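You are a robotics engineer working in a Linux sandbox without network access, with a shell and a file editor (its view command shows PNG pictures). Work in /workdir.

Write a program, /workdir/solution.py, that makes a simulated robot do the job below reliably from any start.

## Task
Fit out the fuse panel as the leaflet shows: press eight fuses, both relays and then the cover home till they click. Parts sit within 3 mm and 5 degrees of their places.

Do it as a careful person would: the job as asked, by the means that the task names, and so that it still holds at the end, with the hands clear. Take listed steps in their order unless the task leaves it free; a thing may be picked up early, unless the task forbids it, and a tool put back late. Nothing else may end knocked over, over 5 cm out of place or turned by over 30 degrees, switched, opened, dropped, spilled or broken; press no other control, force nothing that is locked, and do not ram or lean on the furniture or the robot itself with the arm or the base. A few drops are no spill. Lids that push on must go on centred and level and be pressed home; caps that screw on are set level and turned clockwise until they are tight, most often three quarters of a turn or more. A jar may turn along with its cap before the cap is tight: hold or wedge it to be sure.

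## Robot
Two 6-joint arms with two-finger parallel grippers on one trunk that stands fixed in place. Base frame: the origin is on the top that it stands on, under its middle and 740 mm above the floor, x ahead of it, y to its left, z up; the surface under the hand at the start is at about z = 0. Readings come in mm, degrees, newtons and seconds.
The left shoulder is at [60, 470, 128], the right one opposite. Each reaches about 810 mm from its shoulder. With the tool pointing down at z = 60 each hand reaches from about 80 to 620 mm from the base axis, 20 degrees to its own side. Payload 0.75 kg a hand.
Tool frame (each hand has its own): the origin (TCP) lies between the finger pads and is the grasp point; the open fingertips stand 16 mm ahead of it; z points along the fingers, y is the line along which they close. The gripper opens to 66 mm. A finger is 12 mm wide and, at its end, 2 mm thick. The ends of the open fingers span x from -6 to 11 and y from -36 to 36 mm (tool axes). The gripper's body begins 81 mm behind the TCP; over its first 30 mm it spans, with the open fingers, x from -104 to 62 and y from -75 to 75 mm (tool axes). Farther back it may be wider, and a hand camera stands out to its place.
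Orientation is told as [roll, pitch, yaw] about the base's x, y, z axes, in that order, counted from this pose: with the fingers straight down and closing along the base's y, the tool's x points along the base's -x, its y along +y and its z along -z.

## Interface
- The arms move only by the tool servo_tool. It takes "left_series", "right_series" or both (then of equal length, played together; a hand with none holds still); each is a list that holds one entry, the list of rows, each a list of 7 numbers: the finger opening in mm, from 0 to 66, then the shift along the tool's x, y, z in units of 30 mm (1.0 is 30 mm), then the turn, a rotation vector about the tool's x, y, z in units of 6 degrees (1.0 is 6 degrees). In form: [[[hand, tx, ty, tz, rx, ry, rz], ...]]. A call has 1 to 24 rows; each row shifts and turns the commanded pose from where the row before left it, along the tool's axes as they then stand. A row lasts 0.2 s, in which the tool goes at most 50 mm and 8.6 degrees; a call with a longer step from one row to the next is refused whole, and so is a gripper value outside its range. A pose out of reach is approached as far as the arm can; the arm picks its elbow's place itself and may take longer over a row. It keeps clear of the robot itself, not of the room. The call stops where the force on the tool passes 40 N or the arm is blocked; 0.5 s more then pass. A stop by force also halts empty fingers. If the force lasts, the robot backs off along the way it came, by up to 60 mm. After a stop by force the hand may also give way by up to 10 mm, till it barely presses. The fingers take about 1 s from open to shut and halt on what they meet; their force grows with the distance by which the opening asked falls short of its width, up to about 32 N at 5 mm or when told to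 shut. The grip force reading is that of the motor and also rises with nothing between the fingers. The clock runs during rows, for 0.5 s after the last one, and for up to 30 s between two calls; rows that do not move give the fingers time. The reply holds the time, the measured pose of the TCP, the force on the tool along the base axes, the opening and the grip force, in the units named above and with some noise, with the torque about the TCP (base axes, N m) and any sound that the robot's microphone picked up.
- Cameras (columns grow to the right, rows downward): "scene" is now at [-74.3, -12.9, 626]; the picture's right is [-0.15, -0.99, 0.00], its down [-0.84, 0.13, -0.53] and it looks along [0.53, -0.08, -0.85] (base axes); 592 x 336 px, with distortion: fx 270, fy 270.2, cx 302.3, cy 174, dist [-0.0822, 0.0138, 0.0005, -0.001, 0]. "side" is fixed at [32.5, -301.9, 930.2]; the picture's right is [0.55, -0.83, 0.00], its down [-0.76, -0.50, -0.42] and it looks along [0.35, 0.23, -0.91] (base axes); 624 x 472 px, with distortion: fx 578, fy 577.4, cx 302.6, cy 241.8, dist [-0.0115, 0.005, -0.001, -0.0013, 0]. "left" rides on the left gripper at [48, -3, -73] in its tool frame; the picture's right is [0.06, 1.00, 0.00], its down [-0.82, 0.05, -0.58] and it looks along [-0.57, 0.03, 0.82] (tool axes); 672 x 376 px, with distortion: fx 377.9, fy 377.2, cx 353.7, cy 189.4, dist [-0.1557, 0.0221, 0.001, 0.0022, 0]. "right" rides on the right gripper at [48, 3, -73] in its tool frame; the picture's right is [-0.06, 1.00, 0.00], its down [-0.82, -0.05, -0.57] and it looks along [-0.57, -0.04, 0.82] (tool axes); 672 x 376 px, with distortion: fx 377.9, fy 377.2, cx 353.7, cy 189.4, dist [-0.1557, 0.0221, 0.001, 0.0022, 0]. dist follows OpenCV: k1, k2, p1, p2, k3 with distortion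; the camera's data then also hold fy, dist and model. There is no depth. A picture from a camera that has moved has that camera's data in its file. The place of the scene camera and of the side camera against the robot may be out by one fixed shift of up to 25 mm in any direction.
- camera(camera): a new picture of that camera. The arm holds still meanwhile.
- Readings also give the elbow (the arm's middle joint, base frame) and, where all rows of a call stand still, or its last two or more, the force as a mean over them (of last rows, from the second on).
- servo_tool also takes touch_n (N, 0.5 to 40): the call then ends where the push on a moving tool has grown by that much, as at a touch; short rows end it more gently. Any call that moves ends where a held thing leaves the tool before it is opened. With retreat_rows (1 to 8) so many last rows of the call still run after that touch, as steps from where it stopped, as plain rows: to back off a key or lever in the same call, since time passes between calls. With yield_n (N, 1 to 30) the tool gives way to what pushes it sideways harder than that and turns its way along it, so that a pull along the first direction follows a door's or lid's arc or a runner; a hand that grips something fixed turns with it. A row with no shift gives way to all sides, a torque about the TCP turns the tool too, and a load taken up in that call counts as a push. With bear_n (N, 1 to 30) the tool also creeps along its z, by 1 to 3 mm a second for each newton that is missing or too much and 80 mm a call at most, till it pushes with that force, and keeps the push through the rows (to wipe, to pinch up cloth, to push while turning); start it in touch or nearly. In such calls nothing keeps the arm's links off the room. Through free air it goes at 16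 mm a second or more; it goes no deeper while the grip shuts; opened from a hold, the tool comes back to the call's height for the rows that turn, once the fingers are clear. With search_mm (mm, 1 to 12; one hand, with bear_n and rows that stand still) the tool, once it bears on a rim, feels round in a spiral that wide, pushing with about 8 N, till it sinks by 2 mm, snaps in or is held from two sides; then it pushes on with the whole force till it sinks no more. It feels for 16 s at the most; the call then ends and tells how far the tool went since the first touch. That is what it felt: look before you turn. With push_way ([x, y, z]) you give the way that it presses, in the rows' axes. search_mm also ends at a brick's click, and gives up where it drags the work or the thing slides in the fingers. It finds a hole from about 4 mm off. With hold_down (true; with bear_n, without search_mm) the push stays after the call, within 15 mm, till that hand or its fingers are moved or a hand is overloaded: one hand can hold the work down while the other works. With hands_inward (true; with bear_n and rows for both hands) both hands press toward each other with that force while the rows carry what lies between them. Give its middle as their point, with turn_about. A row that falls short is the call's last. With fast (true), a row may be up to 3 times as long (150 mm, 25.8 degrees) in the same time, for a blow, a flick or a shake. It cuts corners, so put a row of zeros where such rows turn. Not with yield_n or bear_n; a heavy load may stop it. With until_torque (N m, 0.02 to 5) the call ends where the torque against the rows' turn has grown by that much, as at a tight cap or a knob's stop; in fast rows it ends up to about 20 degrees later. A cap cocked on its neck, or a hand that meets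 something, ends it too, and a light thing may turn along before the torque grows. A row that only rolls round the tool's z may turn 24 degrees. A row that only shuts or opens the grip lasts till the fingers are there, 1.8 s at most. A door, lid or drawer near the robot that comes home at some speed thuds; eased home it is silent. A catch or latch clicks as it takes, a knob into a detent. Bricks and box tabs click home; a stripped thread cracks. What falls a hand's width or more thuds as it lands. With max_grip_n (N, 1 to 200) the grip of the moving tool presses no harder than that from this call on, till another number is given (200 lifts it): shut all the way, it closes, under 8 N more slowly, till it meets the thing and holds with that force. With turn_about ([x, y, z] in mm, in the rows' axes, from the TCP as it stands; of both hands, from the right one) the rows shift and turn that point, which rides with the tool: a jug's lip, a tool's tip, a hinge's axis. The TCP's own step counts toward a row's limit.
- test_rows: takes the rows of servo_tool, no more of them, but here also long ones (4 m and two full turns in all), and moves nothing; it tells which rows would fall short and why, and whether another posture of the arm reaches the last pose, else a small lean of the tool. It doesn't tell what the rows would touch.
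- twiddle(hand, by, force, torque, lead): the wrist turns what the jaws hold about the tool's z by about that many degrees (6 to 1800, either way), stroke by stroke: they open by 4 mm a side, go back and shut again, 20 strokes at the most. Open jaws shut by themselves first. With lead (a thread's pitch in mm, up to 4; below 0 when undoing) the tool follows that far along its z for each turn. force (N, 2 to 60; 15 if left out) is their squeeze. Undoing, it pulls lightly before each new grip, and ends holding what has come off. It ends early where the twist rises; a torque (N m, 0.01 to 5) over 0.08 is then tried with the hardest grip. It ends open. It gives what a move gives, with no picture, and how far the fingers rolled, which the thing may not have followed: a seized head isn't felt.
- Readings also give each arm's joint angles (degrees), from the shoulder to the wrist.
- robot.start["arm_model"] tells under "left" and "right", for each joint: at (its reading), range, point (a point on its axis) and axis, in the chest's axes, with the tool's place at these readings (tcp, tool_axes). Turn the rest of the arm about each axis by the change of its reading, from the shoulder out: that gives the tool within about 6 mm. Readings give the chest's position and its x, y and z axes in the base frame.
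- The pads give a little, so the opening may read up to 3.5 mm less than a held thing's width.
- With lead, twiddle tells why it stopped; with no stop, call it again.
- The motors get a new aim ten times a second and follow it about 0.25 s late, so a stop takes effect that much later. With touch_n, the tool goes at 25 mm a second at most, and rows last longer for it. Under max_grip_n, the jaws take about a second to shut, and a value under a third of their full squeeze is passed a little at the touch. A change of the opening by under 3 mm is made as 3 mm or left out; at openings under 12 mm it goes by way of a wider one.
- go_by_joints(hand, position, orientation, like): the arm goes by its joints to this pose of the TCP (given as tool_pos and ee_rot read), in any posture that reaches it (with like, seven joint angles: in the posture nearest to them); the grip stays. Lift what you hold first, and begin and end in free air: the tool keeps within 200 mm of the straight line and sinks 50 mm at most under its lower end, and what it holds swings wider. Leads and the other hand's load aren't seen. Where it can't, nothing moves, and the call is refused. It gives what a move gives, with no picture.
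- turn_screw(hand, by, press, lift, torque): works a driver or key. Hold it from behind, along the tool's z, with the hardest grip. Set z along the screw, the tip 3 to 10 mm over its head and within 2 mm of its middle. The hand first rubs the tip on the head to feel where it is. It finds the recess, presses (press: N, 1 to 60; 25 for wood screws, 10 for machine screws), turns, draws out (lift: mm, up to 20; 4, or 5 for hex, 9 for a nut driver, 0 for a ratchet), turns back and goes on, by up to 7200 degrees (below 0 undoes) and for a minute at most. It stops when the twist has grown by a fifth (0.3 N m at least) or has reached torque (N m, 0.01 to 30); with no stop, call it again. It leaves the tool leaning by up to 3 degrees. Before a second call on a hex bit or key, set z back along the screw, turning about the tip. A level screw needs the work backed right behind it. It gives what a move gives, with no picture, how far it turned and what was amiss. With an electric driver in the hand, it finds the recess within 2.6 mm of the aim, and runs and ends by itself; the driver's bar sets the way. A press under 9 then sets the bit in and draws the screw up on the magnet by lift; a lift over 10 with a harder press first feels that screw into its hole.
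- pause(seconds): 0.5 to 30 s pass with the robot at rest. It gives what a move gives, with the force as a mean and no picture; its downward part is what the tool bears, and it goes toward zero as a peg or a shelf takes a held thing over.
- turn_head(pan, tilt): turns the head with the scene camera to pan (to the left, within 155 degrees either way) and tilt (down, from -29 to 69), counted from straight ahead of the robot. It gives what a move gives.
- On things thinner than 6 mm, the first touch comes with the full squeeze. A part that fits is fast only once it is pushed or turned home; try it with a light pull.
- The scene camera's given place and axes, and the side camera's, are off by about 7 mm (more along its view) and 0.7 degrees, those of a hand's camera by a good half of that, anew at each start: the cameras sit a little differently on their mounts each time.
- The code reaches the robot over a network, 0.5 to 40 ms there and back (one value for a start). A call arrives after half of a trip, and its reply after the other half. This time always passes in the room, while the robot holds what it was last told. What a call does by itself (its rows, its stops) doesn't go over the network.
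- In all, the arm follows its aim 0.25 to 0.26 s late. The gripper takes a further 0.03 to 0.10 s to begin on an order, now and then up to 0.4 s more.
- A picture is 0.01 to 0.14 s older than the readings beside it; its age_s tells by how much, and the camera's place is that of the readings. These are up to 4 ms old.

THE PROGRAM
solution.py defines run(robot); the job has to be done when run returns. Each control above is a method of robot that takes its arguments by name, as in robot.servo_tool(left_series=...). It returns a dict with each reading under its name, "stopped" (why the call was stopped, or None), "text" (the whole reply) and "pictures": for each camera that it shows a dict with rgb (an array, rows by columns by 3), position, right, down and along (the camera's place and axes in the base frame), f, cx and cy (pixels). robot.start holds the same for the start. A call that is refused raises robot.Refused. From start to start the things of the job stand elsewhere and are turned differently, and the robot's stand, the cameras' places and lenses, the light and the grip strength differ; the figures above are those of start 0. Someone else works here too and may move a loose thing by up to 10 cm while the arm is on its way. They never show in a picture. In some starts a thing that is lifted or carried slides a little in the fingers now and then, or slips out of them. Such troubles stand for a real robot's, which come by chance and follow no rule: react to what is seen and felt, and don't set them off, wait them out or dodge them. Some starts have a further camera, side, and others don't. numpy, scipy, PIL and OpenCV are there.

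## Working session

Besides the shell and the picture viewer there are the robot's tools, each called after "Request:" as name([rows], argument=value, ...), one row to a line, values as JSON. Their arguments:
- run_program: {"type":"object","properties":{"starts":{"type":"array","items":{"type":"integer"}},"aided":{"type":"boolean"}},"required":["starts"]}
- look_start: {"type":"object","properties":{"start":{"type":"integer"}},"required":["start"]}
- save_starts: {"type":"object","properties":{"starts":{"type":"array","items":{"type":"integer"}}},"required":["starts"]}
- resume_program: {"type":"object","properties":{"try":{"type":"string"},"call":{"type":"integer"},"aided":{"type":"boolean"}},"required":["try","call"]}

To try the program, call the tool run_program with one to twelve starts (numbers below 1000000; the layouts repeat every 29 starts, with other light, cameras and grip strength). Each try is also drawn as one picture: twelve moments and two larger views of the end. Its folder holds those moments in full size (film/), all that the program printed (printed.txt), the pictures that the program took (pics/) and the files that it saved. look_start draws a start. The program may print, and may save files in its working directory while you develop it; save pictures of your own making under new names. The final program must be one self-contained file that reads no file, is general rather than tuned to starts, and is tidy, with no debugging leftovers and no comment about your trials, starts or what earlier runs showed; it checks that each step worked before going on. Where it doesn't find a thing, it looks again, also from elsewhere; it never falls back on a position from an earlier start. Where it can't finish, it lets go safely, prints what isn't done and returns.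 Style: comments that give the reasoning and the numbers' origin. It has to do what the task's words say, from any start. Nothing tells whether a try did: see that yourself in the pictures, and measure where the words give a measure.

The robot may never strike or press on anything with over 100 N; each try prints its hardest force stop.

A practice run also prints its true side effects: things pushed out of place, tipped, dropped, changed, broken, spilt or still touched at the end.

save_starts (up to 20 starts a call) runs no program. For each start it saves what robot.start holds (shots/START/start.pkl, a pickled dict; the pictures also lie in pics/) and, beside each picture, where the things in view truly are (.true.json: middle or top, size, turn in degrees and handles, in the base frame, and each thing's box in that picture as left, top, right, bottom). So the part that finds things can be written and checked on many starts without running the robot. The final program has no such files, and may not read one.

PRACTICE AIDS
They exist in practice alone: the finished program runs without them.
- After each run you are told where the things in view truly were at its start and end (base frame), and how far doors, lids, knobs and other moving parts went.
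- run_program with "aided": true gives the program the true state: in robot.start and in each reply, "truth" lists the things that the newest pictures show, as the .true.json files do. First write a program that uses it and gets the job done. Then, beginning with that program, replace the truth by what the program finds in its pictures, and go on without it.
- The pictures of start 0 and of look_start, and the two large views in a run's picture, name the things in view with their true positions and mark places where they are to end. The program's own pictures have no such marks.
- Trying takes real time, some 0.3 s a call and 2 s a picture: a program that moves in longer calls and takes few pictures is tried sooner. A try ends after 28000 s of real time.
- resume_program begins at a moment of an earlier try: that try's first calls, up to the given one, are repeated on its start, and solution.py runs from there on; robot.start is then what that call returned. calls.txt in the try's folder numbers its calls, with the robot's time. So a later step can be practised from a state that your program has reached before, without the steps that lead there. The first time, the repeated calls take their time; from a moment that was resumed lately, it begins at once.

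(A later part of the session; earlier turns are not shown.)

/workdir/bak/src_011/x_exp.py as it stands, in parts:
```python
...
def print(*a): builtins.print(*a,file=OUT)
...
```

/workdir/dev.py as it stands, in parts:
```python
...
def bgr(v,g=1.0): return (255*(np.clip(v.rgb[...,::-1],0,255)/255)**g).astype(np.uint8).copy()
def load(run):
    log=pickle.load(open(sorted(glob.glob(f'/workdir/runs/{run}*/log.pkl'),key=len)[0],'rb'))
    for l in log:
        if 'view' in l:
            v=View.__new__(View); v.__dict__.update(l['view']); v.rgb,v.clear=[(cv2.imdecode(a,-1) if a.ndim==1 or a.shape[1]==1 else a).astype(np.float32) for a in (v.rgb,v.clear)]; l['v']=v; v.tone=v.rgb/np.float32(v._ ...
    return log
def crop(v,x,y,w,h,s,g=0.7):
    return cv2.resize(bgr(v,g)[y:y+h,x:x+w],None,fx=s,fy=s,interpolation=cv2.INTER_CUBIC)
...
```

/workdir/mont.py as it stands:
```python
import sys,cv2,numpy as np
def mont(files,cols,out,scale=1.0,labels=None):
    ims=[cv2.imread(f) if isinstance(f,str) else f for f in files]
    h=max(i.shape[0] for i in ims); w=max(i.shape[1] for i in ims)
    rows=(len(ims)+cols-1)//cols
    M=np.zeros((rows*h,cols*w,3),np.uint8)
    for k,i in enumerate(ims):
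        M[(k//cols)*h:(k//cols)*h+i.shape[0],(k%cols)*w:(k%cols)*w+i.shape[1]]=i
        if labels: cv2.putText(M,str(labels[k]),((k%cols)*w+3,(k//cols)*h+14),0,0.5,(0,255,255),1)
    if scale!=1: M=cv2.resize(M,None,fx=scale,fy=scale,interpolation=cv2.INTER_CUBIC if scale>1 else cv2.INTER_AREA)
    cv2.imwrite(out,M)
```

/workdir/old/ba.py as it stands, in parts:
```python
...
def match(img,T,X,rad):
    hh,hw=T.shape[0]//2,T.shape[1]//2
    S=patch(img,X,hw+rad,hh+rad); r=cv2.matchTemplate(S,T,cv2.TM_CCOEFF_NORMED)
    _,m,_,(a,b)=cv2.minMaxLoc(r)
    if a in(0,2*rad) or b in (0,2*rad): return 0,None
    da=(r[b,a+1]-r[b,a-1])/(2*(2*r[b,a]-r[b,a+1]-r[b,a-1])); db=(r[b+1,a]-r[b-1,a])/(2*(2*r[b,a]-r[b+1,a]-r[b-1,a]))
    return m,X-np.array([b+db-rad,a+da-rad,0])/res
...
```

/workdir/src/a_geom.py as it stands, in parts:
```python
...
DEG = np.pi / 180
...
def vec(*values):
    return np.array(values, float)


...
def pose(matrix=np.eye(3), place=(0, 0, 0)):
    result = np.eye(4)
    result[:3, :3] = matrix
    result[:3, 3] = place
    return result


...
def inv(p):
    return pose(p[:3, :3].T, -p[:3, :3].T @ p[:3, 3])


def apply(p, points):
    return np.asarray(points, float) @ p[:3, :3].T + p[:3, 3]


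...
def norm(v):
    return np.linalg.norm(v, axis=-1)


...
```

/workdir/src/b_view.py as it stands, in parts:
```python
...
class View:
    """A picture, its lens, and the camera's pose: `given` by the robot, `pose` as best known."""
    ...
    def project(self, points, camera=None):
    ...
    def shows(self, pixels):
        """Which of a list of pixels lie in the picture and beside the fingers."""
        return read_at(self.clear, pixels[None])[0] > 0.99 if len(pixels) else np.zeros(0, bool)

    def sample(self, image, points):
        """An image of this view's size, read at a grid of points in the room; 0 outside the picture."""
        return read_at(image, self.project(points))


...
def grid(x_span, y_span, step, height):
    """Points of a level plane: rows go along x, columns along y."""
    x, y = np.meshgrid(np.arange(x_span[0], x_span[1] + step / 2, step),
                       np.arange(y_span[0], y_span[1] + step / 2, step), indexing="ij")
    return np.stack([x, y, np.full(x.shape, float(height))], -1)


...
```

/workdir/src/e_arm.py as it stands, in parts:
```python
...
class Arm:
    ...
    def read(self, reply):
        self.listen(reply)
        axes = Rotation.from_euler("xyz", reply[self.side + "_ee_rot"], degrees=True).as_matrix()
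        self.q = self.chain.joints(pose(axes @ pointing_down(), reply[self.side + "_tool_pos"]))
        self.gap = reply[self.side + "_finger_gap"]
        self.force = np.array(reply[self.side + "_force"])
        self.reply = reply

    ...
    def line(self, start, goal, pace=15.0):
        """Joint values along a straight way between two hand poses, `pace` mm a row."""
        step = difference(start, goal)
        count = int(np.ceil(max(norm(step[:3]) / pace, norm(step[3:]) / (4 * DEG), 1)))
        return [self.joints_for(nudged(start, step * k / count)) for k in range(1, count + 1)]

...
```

View /workdir/v/a.png

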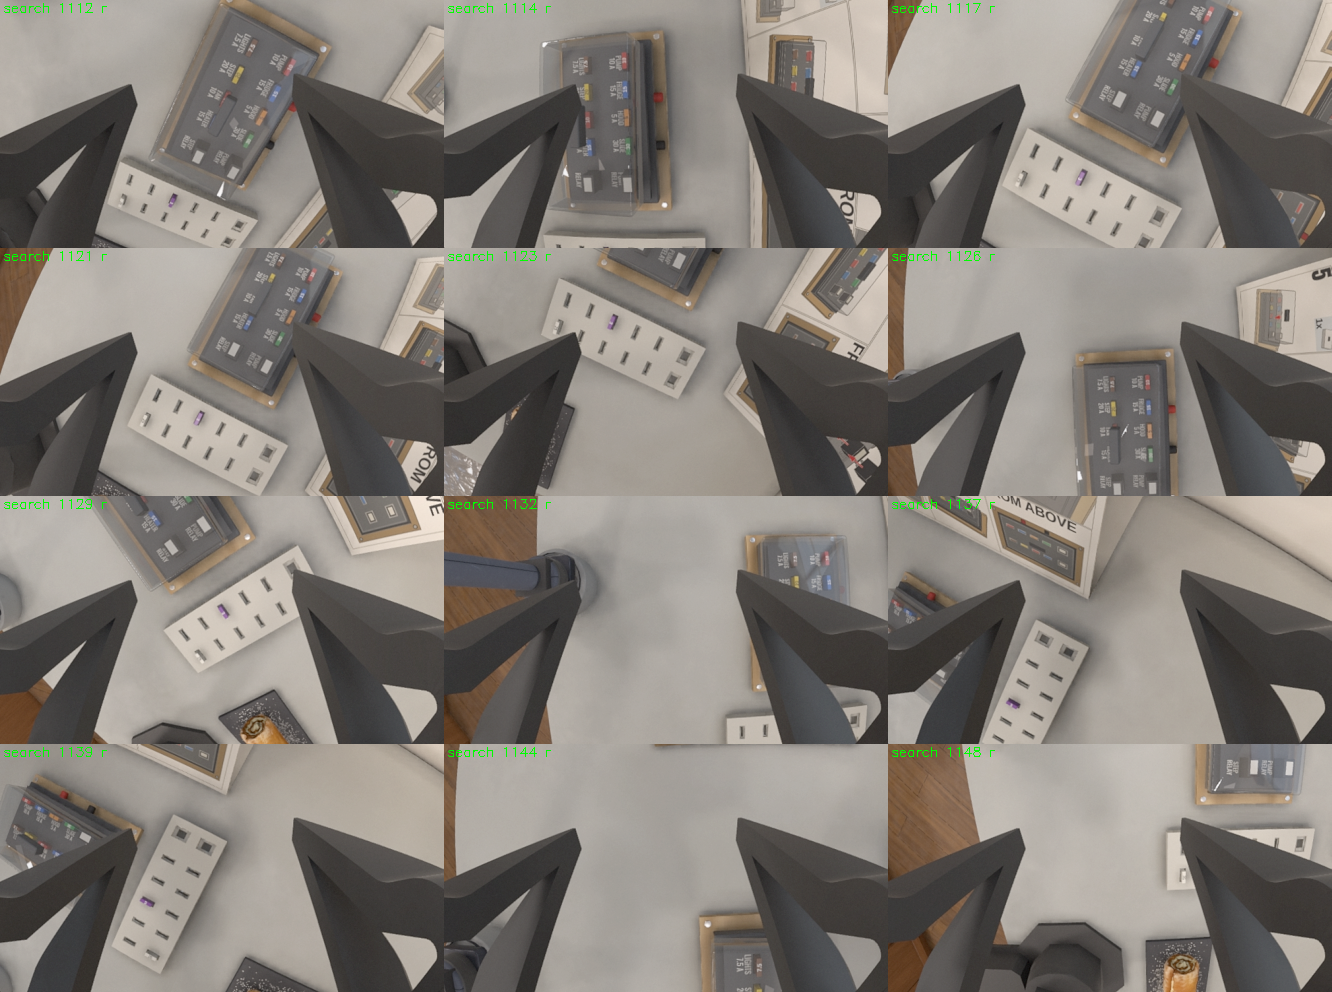

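```bash
cd /workdir && cat > t.py <<'E'
from dev import *
L=[l for l in load('019_start1') if l['kind']=='pic' and 1103<l['t']<1240]
c=vec(-20,0,88); ims=[]
for l in L:
    v=l['v']; uv=v.project(c)
    if v.shows(uv[None])[0] and 50<uv[0]<620 and 30<uv[1]<340:
        x,y=np.clip(uv-55,0,(672-110,376-110)).astype(int)
        im=crop(v,x,y,110,110,3,0.7); s=v.pose[:3,3]-c
        cv2.putText(im,'%.0f d%.0f el%.0f'%(l['t'],norm(s),np.arcsin(s[2]/norm(s))/DEG),(3,12),0,.45,(0,255,0)); ims.append(im)
mont(ims[:12],4,'v/a.png')
E
python3 t.py
```

```text
(no output)
```

View /workdir/v/a.png

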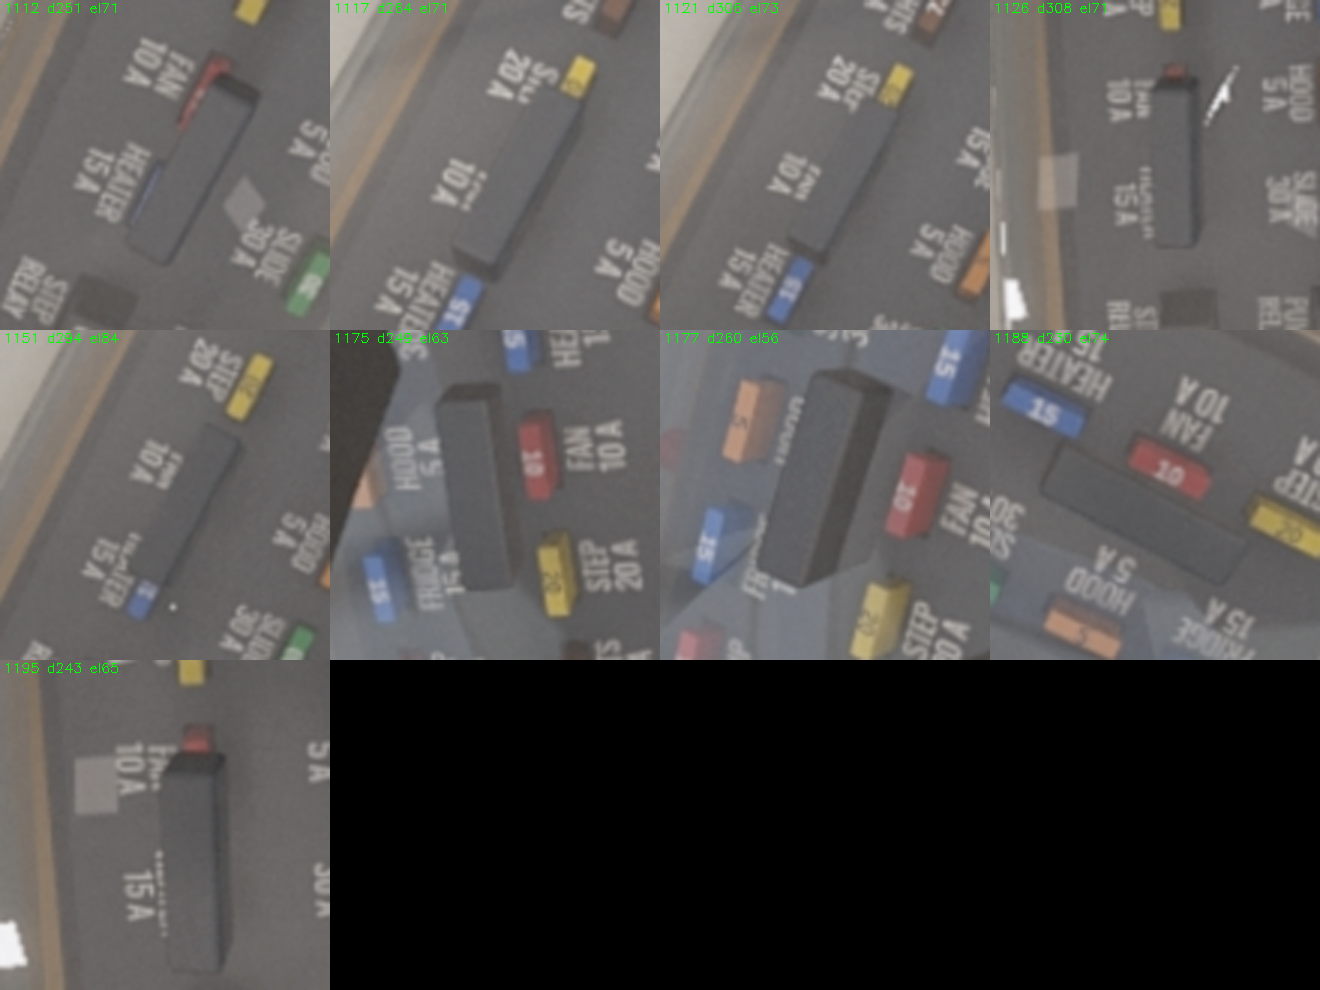

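```bash
cd /workdir && ls shots | head -40 | tr '\n' ' '; ls shots/1/pics; python3 - <<'E'
import json,glob
d=json.load(open(glob.glob('/workdir/shots/1/pics/*scene.true.json')[0]))
print(type(d), d.keys() if isinstance(d,dict) else '')
for t in (d['things'] if isinstance(d,dict) else d): print({k:v for k,v in t.items() if k!='box'})
E
```

```text
0 1 10 11 12 13 14 15 16 17 18 19 2 20 21 22 23 24 25 26 27 28 29 3 30 31 4 5 6 7 8 9 000_left.json
000_left.png
000_left.true.json
000_right.json
000_right.png
000_right.true.json
000_scene.json
000_scene.png
000_scene.true.json
000_side.json
000_side.png
000_side.true.json
<class 'dict'> dict_keys(['time_s', 'things'])
{'name': 'red blade fuse', 'centre': [407.0, -395.0, 3.0], 'size': [19.0, 5.0, 19.0], 'yaw': 58.0, 'tilt': 90, 'foot_top_z': [0.0, 5.0]}
{'name': 'blue blade fuse', 'centre': [498.0, -79.0, 3.0], 'size': [19.0, 5.0, 19.0], 'yaw': -133.0, 'tilt': 90, 'foot_top_z': [0.0, 5.0]}
{'name': 'orange blade fuse', 'centre': [444.0, -169.0, 3.0], 'size': [19.0, 5.0, 19.0], 'yaw': -116.0, 'tilt': 90, 'foot_top_z': [0.0, 5.0]}
{'name': 'green blade fuse', 'centre': [509.0, -330.0, 3.0], 'size': [19.0, 5.0, 19.0], 'yaw': -66.0, 'tilt': 90, 'foot_top_z': [0.0, 5.0]}
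{'name': 'brown blade fuse', 'centre': [501.0, -174.0, 3.0], 'size': [19.0, 5.0, 19.0], 'yaw': 89.0, 'tilt': 90, 'foot_top_z': [0.0, 5.0]}
{'name': 'yellow blade fuse', 'centre': [133.0, -301.0, 3.0], 'size': [19.0, 5.0, 19.0], 'yaw': -174.0, 'tilt': 90, 'foot_top_z': [0.0, 5.0]}
{'name': 'red blade fuse', 'centre': [226.0, -72.0, 3.0], 'size': [19.0, 5.0, 19.0], 'yaw': 28.0, 'tilt': 90, 'foot_top_z': [0.0, 5.0]}
{'name': 'blue blade fuse', 'centre': [457.0, -44.0, 3.0], 'size': [19.0, 5.0, 19.0], 'yaw': -95.0, 'tilt': 90, 'foot_top_z': [0.0, 5.0]}
{'name': 'relay', 'centre': [232.0, 20.0, 8.0], 'size': [22.0, 15.0, 31.0], 'yaw': -175.0, 'tilt': 90, 'foot_top_z': [0.0, 15.0]}
{'name': 'relay', 'centre': [237.0, -146.0, 8.0], 'size': [22.0, 15.0, 31.0], 'yaw': -163.0, 'tilt': 90, 'foot_top_z': [0.0, 15.0]}
{'name': 'clear panel cover', 'centre': [331.0, 171.0, 28.0], 'size': [196.0, 110.0, 56.0], 'yaw': 176.0, 'tilt': 0, 'foot_top_z': [0.0, 56.0]}
{'name': 'purple blade fuse', 'centre': [335.0, -239.0, 18.0], 'size': [19.0, 5.0, 19.0], 'yaw': -90.0, 'tilt': 0, 'foot_top_z': [9.0, 28.0]}
{'name': 'fuse holder', 'centre': [355.0, -260.0, 9.0], 'size': [90.0, 230.0, 18.0], 'yaw': -90.0, 'tilt': 0, 'foot_top_z': [0.0, 18.0]}
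{'name': 'white blade fuse', 'centre': [263.0, -281.0, 18.0], 'size': [19.0, 5.0, 19.0], 'yaw': -90.0, 'tilt': 0, 'foot_top_z': [9.0, 28.0]}
{'name': 'brass crank nut', 'centre': [410.0, 290.0, 16.0], 'size': [26.0, 26.0, 15.0], 'yaw': -90.0, 'tilt': 0, 'foot_top_z': [8.0, 23.0]}
{'name': 'leaflet', 'centre': [629.0, -60.0, 133.0], 'size': [420.0, 193.0, 265.0], 'yaw': -90.0, 'tilt': 0, 'foot_top_z': [0.0, 265.0]}
```

```bash
cd /workdir && cat > t.py <<'E'
from dev import *
seen={}
for s in range(29):
    py={0:-10,3:-10,6:-10,7:-110,11:-110,25:-110,27:-110,13:-160}.get(s,-60)
    th={}
    for f in glob.glob(f'shots/{s}/pics/*.true.json'):
        for t in json.load(open(f))['things']: th[(t['name'],tuple(t['centre']))]=t
    for t in th.values():
        c=np.array(t['centre'])-(355,py,0)
        n=t['name']
        if any(k in n for k in('fuse','relay','cover')) and 'holder' not in n: n='PART'
        seen.setdefault(n,[]).append((s,*c,*t['size'],t['yaw']))
for n,v in seen.items():
    v=np.array(v); print(n,len(v),'x',v[:,1].min(),v[:,1].max(),'y',v[:,2].min(),v[:,2].max(),'z',v[:,3].max(),'size',v[:,4:7].max(0),'yaw',v[:,7].min(),v[:,7].max())
# rectified right side
ims=[]
for run in ('019_start6','019_start25','019_start1','019_start22','019_start4','019_start9'):
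    area=grid((-330,400),(-700,-150),1.25,0); acc=[];
    for l in load(run):
        if l['kind']=='pic' and l['tag']=='search' and l['side']=='right':
            v=l['v']; im=v.sample(v.rgb,area); ok=(v.sample(v.clear,area)>0.99)&(apply(inv(v.pose),area)[...,2]>50)
            st=(v.pose[2,3]/norm(area-v.pose[:3,3]))*ok; acc.append((im,st))
    k=np.argmax([s for _,s in acc],0); im=np.take_along_axis(np.array([i for i,_ in acc]),k[None,...,None],0)[0]*(np.max([s for _,s in acc],0)>0)[...,None]
    im=np.ascontiguousarray(np.uint8(255*(im[...,::-1]/255)**0.7))
    for x in range(-300,401,100): cv2.line(im,(0,int((x+330)/1.25)),(999,int((x+330)/1.25)),(0,255,0),1); cv2.putText(im,str(x),(2,int((x+330)/1.25)),0,.4,(0,255,0))
    for y in range(-700,-149,100): cv2.line(im,(int((y+700)/1.25),0),(int((y+700)/1.25),999),(0,255,0),1); cv2.putText(im,str(y),(int((y+700)/1.25),12),0,.4,(0,255,0))
    ims.append(im)
mont(ims,3,'v/a.png')
E
python3 t.py
```

```text
bash:  7243 Killed                     python3 t.py
```

View /workdir/v/a.png

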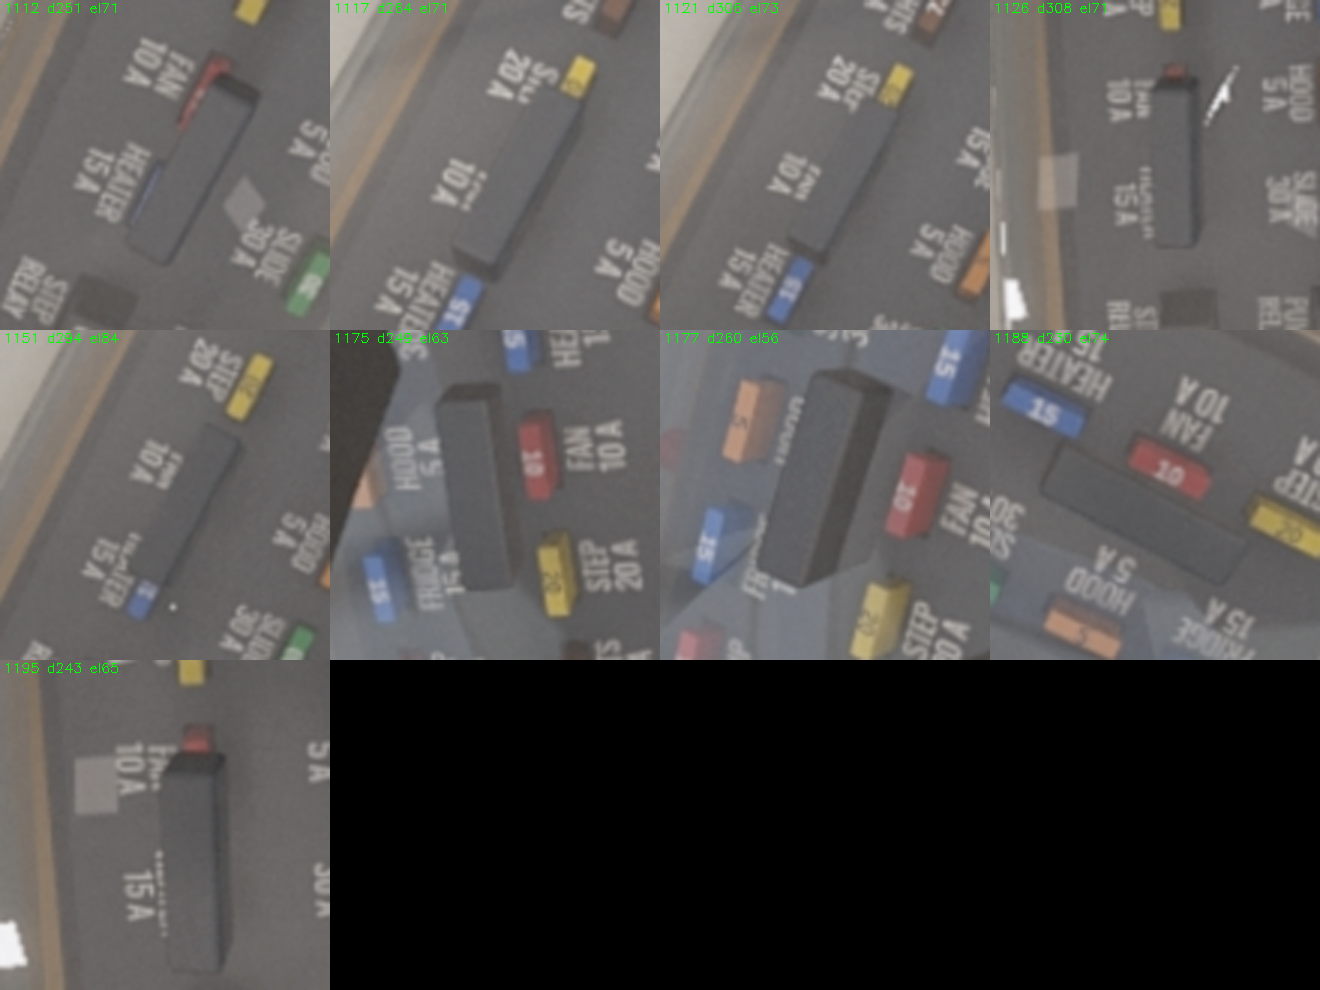

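```bash
cd /workdir && free -m | head -2; python3 - <<'E'
s=open('dev.py').read()
a=s.index('def load(run):'); b=s.index('def crop(')
s=s[:a]+'''class Rec(dict):
    def __missing__(l,k):
        if k!='v': raise KeyError(k)
        v=View.__new__(View); v.__dict__.update(l['view']); v.rgb,v.clear=[(cv2.imdecode(a,-1) if a.ndim==1 or a.shape[1]==1 else a).astype(np.float32) for a in (v.rgb,v.clear)]; v.tone=v.rgb/np.float32(v.__dict__.get('grey',128))
        return v
def load(run):
    return [Rec(l) for l in pickle.load(open(sorted(glob.glob(f'/workdir/runs/{run}*/log.pkl'),key=len)[0],'rb'))]
'''+s[b:]
open('dev.py','w').write(s)
s=open('t.py').read()
s=s.replace("acc=[];","best=0*area[...,0]; out=0*area").replace("acc.append((im,st))","out[st>best]=im[st>best]; best=np.maximum(best,st)")
a=s.index("    k=np.argmax"); b=s.index("    im=np.ascont")
s=s[:a]+"    im=out\n"+s[b:]
open('t.py','w').write(s)
E
python3 t.py
```

```text
               total        used        free      shared  buff/cache   available
Mem:            3984         268        3800          13          79        3716
PART 368 x -265.0 295.0 y -352.0 247.0 z 28.0 size [196. 110.  56.] yaw -179.0 178.0
small pumpkin roll 9 x -90.0 -90.0 y -460.0 -460.0 z 37.0 size [170.  63.  57.] yaw -90.0 -90.0
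sugared slate board 5 x -90.0 -90.0 y -460.0 -460.0 z 4.0 size [220. 120.   8.] yaw -90.0 -90.0
leaflet 10 x 272.0 274.0 y 0.0 600.0 z 133.0 size [420. 193. 265.] yaw -92.0 -90.0
fuse holder 25 x -12.0 0.0 y -231.0 -200.0 z 9.0 size [ 90. 230.  18.] yaw -107.0 -90.0
brass crank nut 18 x 55.0 55.0 y 350.0 350.0 z 16.0 size [26. 26. 15.] yaw -90.0 -90.0
food mill bowl 4 x 22.0 22.0 y 625.0 626.0 z 66.0 size [289. 224. 132.] yaw -90.0 -90.0
bearing sleeve 4 x 55.0 55.0 y 420.0 420.0 z 32.0 size [22. 22. 47.] yaw -90.0 -90.0
thumb nut 5 x 110.0 110.0 y 345.0 425.0 z 16.0 size [26. 26. 15.] yaw -90.0 -90.0
mill paddle 14 x -30.0 -30.0 y 385.0 385.0 z 62.0 size [110.  78. 108.] yaw -90.0 -90.0
mill parts board 2 x 10.0 10.0 y 385.0 385.0 z 10.0 size [130. 250.  20.] yaw -90.0 -90.0
```

View /workdir/v/a.png

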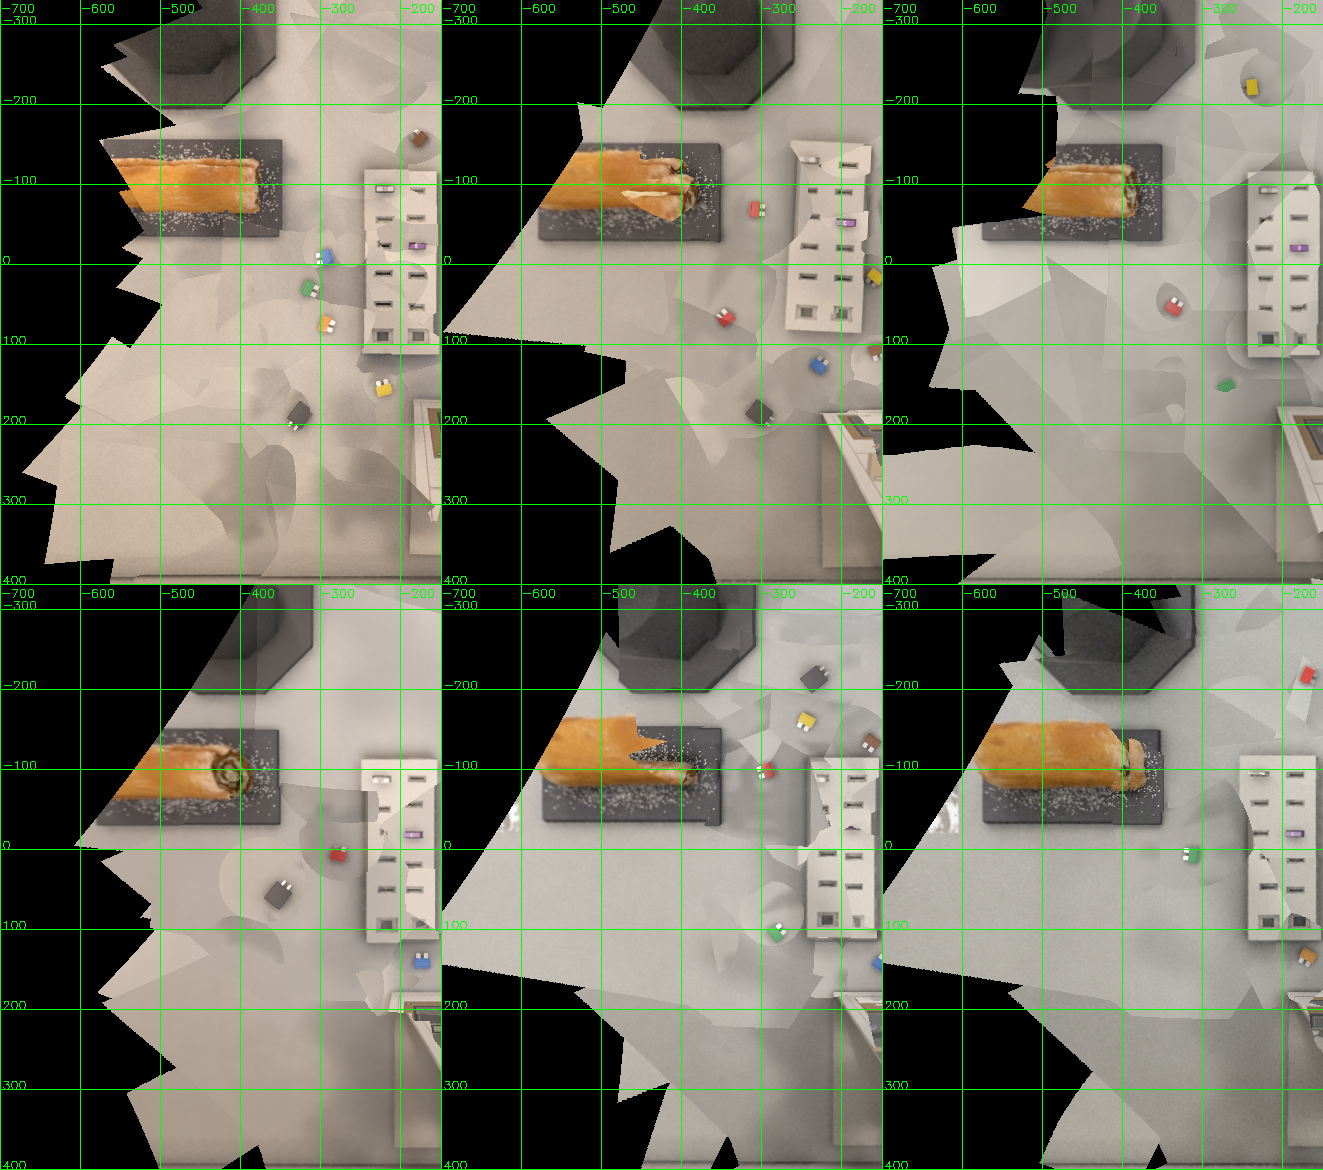

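```bash
cd /workdir && cat > t.py <<'E'
from dev import *
ims=[]
for run in ('019_start6','019_start25','019_start1'):
    area=grid((-400,400),(100,650),1.25,0); best=0*area[...,0]; out=0*area
    for l in load(run):
        if l['kind']=='pic' and l['tag'] in('search','cal') and l['side']=='left':
            v=l['v']; im=v.sample(v.rgb,area); ok=(v.sample(v.clear,area)>0.99)&(apply(inv(v.pose),area)[...,2]>50)
            st=(v.pose[2,3]/norm(area-v.pose[:3,3]))*ok; out[st>best]=im[st>best]; best=np.maximum(best,st)
    im=np.ascontiguousarray(np.uint8(255*(out[...,::-1]/255)**0.7))
    for x in range(-300,401,100): cv2.line(im,(0,int((x+400)/1.25)),(999,int((x+400)/1.25)),(0,255,0),1); cv2.putText(im,str(x),(2,int((x+400)/1.25)),0,.4,(0,255,0))
    for y in range(100,650,100): cv2.line(im,(int((y-100)/1.25),0),(int((y-100)/1.25),999),(0,255,0),1); cv2.putText(im,str(y),(int((y-100)/1.25),12),0,.4,(0,255,0))
    ims.append(im)
mont(ims,3,'v/a.png')
E
python3 t.py
```

```text
(no output)
```

View /workdir/v/a.png

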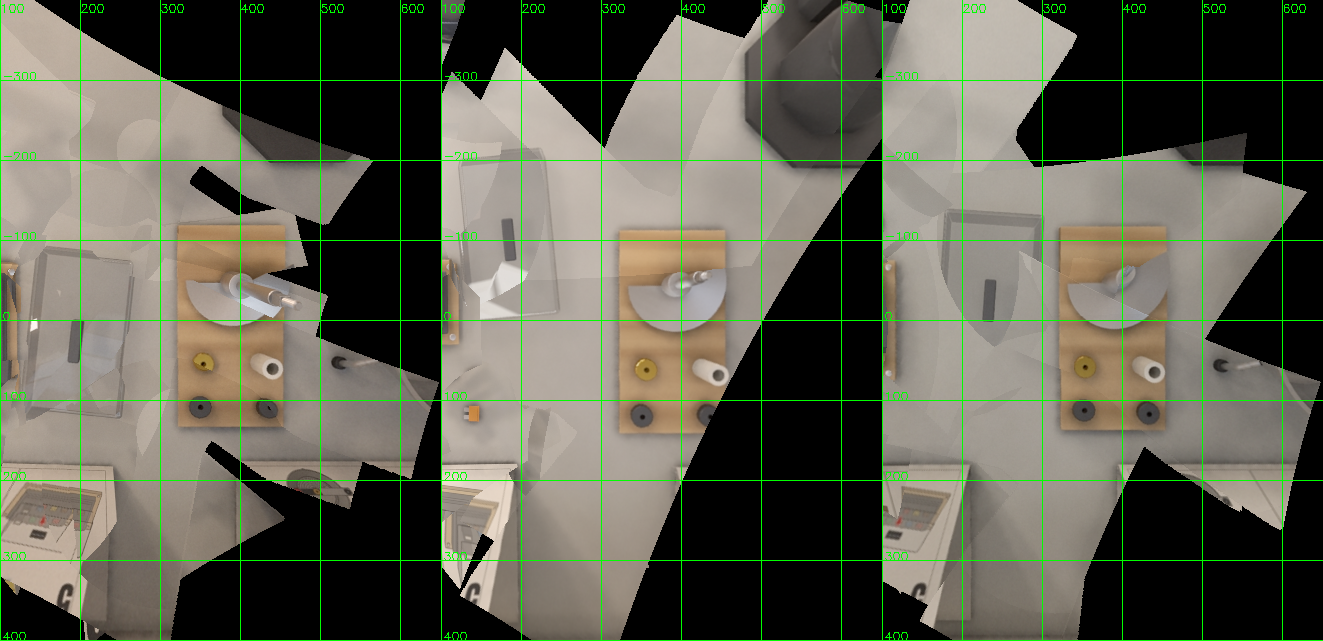

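```bash
cd /workdir && python3 - <<'E'
import glob,re
for f in sorted(glob.glob('runs/01[789]_*/out.txt')):
    L=open(f).read().splitlines()
    k=[i for i,l in enumerate(L) if 'RESULT cover' in l]
    if not k: continue
    P=[l for l in L[k[0]-22:k[0]] if ' press ' in l]
    out=[]
    for l in P[-3:]:
        n=re.findall(r'-?\d+\.?\d*',l); out.append('%s:z%.1f F%.0f/%.0f'%(n[1],float(n[4]),float(n[7]),sum(float(x)**2 for x in n[5:8])**.5))
    c=[l for l in L if re.match(r'\d+ cover (left|right)',l)][-1].split()[2:]
    print(f[5:16],c,' '.join(out))
E
```

```text
017_start0/ ['left', '12'] 3:z80.1 F8/10 6:z80.0 F17/17 9:z79.0 F21/21
017_start13 ['right', '0'] 6:z74.1 F19/19 9:z74.0 F24/24 12:z72.9 F28/29
017_start3/ ['left', '0'] 12:z73.7 F17/19 15:z73.5 F17/19 18:z72.5 F22/24
017_start7/ ['left', '35'] 6:z83.2 F5/5 9:z81.8 F11/11 12:z79.7 F16/23
018_start10 ['left', '24'] 6:z76.2 F7/11 9:z76.1 F15/15 12:z74.8 F18/22
018_start11 ['left', '35'] 15:z78.1 F17/18 18:z77.9 F20/24 21:z77.1 F27/31
018_start14 ['left', '24'] 9:z78.3 F11/15 12:z78.1 F17/18 15:z77.3 F24/25
018_start18 ['left', '24'] 12:z75.9 F15/15 15:z75.8 F18/19 18:z74.9 F30/31
018_start21 ['left', '24'] 12:z76.4 F16/16 15:z76.2 F20/20 18:z75.4 F26/26
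018_start22 ['right', '12'] 15:z77.1 F7/7 18:z76.1 F13/13 21:z75.3 F14/14
018_start27 ['left', '35'] 6:z78.3 F15/18 9:z78.0 F20/24 12:z77.2 F26/30
018_start28 ['left', '24'] 9:z75.0 F14/19 12:z74.8 F20/23 15:z74.0 F25/30
018_start8/ ['left', '24'] 15:z76.2 F12/14 18:z76.0 F17/18 21:z74.8 F20/24
019_start15 ['left', '24'] 9:z76.2 F19/19 12:z76.1 F20/22 15:z75.1 F26/27
019_start16 ['left', '24'] 9:z77.3 F16/19 12:z77.2 F21/23 15:z76.0 F23/28
019_start17 ['left', '24'] 6:z76.9 F14/18 9:z76.8 F18/22 12:z75.9 F27/30
019_start19 ['left', '24'] 9:z74.9 F17/18 12:z74.8 F22/22 15:z74.2 F25/27
019_start21 ['left', '24'] 6:z80.5 F16/17 9:z80.4 F20/21 12:z79.7 F25/28
019_start22 ['right', '12'] 9:z74.7 F19/19 12:z74.6 F21/21 15:z73.6 F28/28
019_start25 ['right', '-12'] 3:z75.3 F14/15 6:z75.3 F19/19 9:z74.5 F22/22
019_start4/ ['left', '24'] 6:z76.3 F16/24 9:z76.1 F20/24 12:z75.4 F32/32
019_start9/ ['left', '24'] 3:z75.6 F15/18 6:z75.4 F20/21 9:z74.6 F28/31
```

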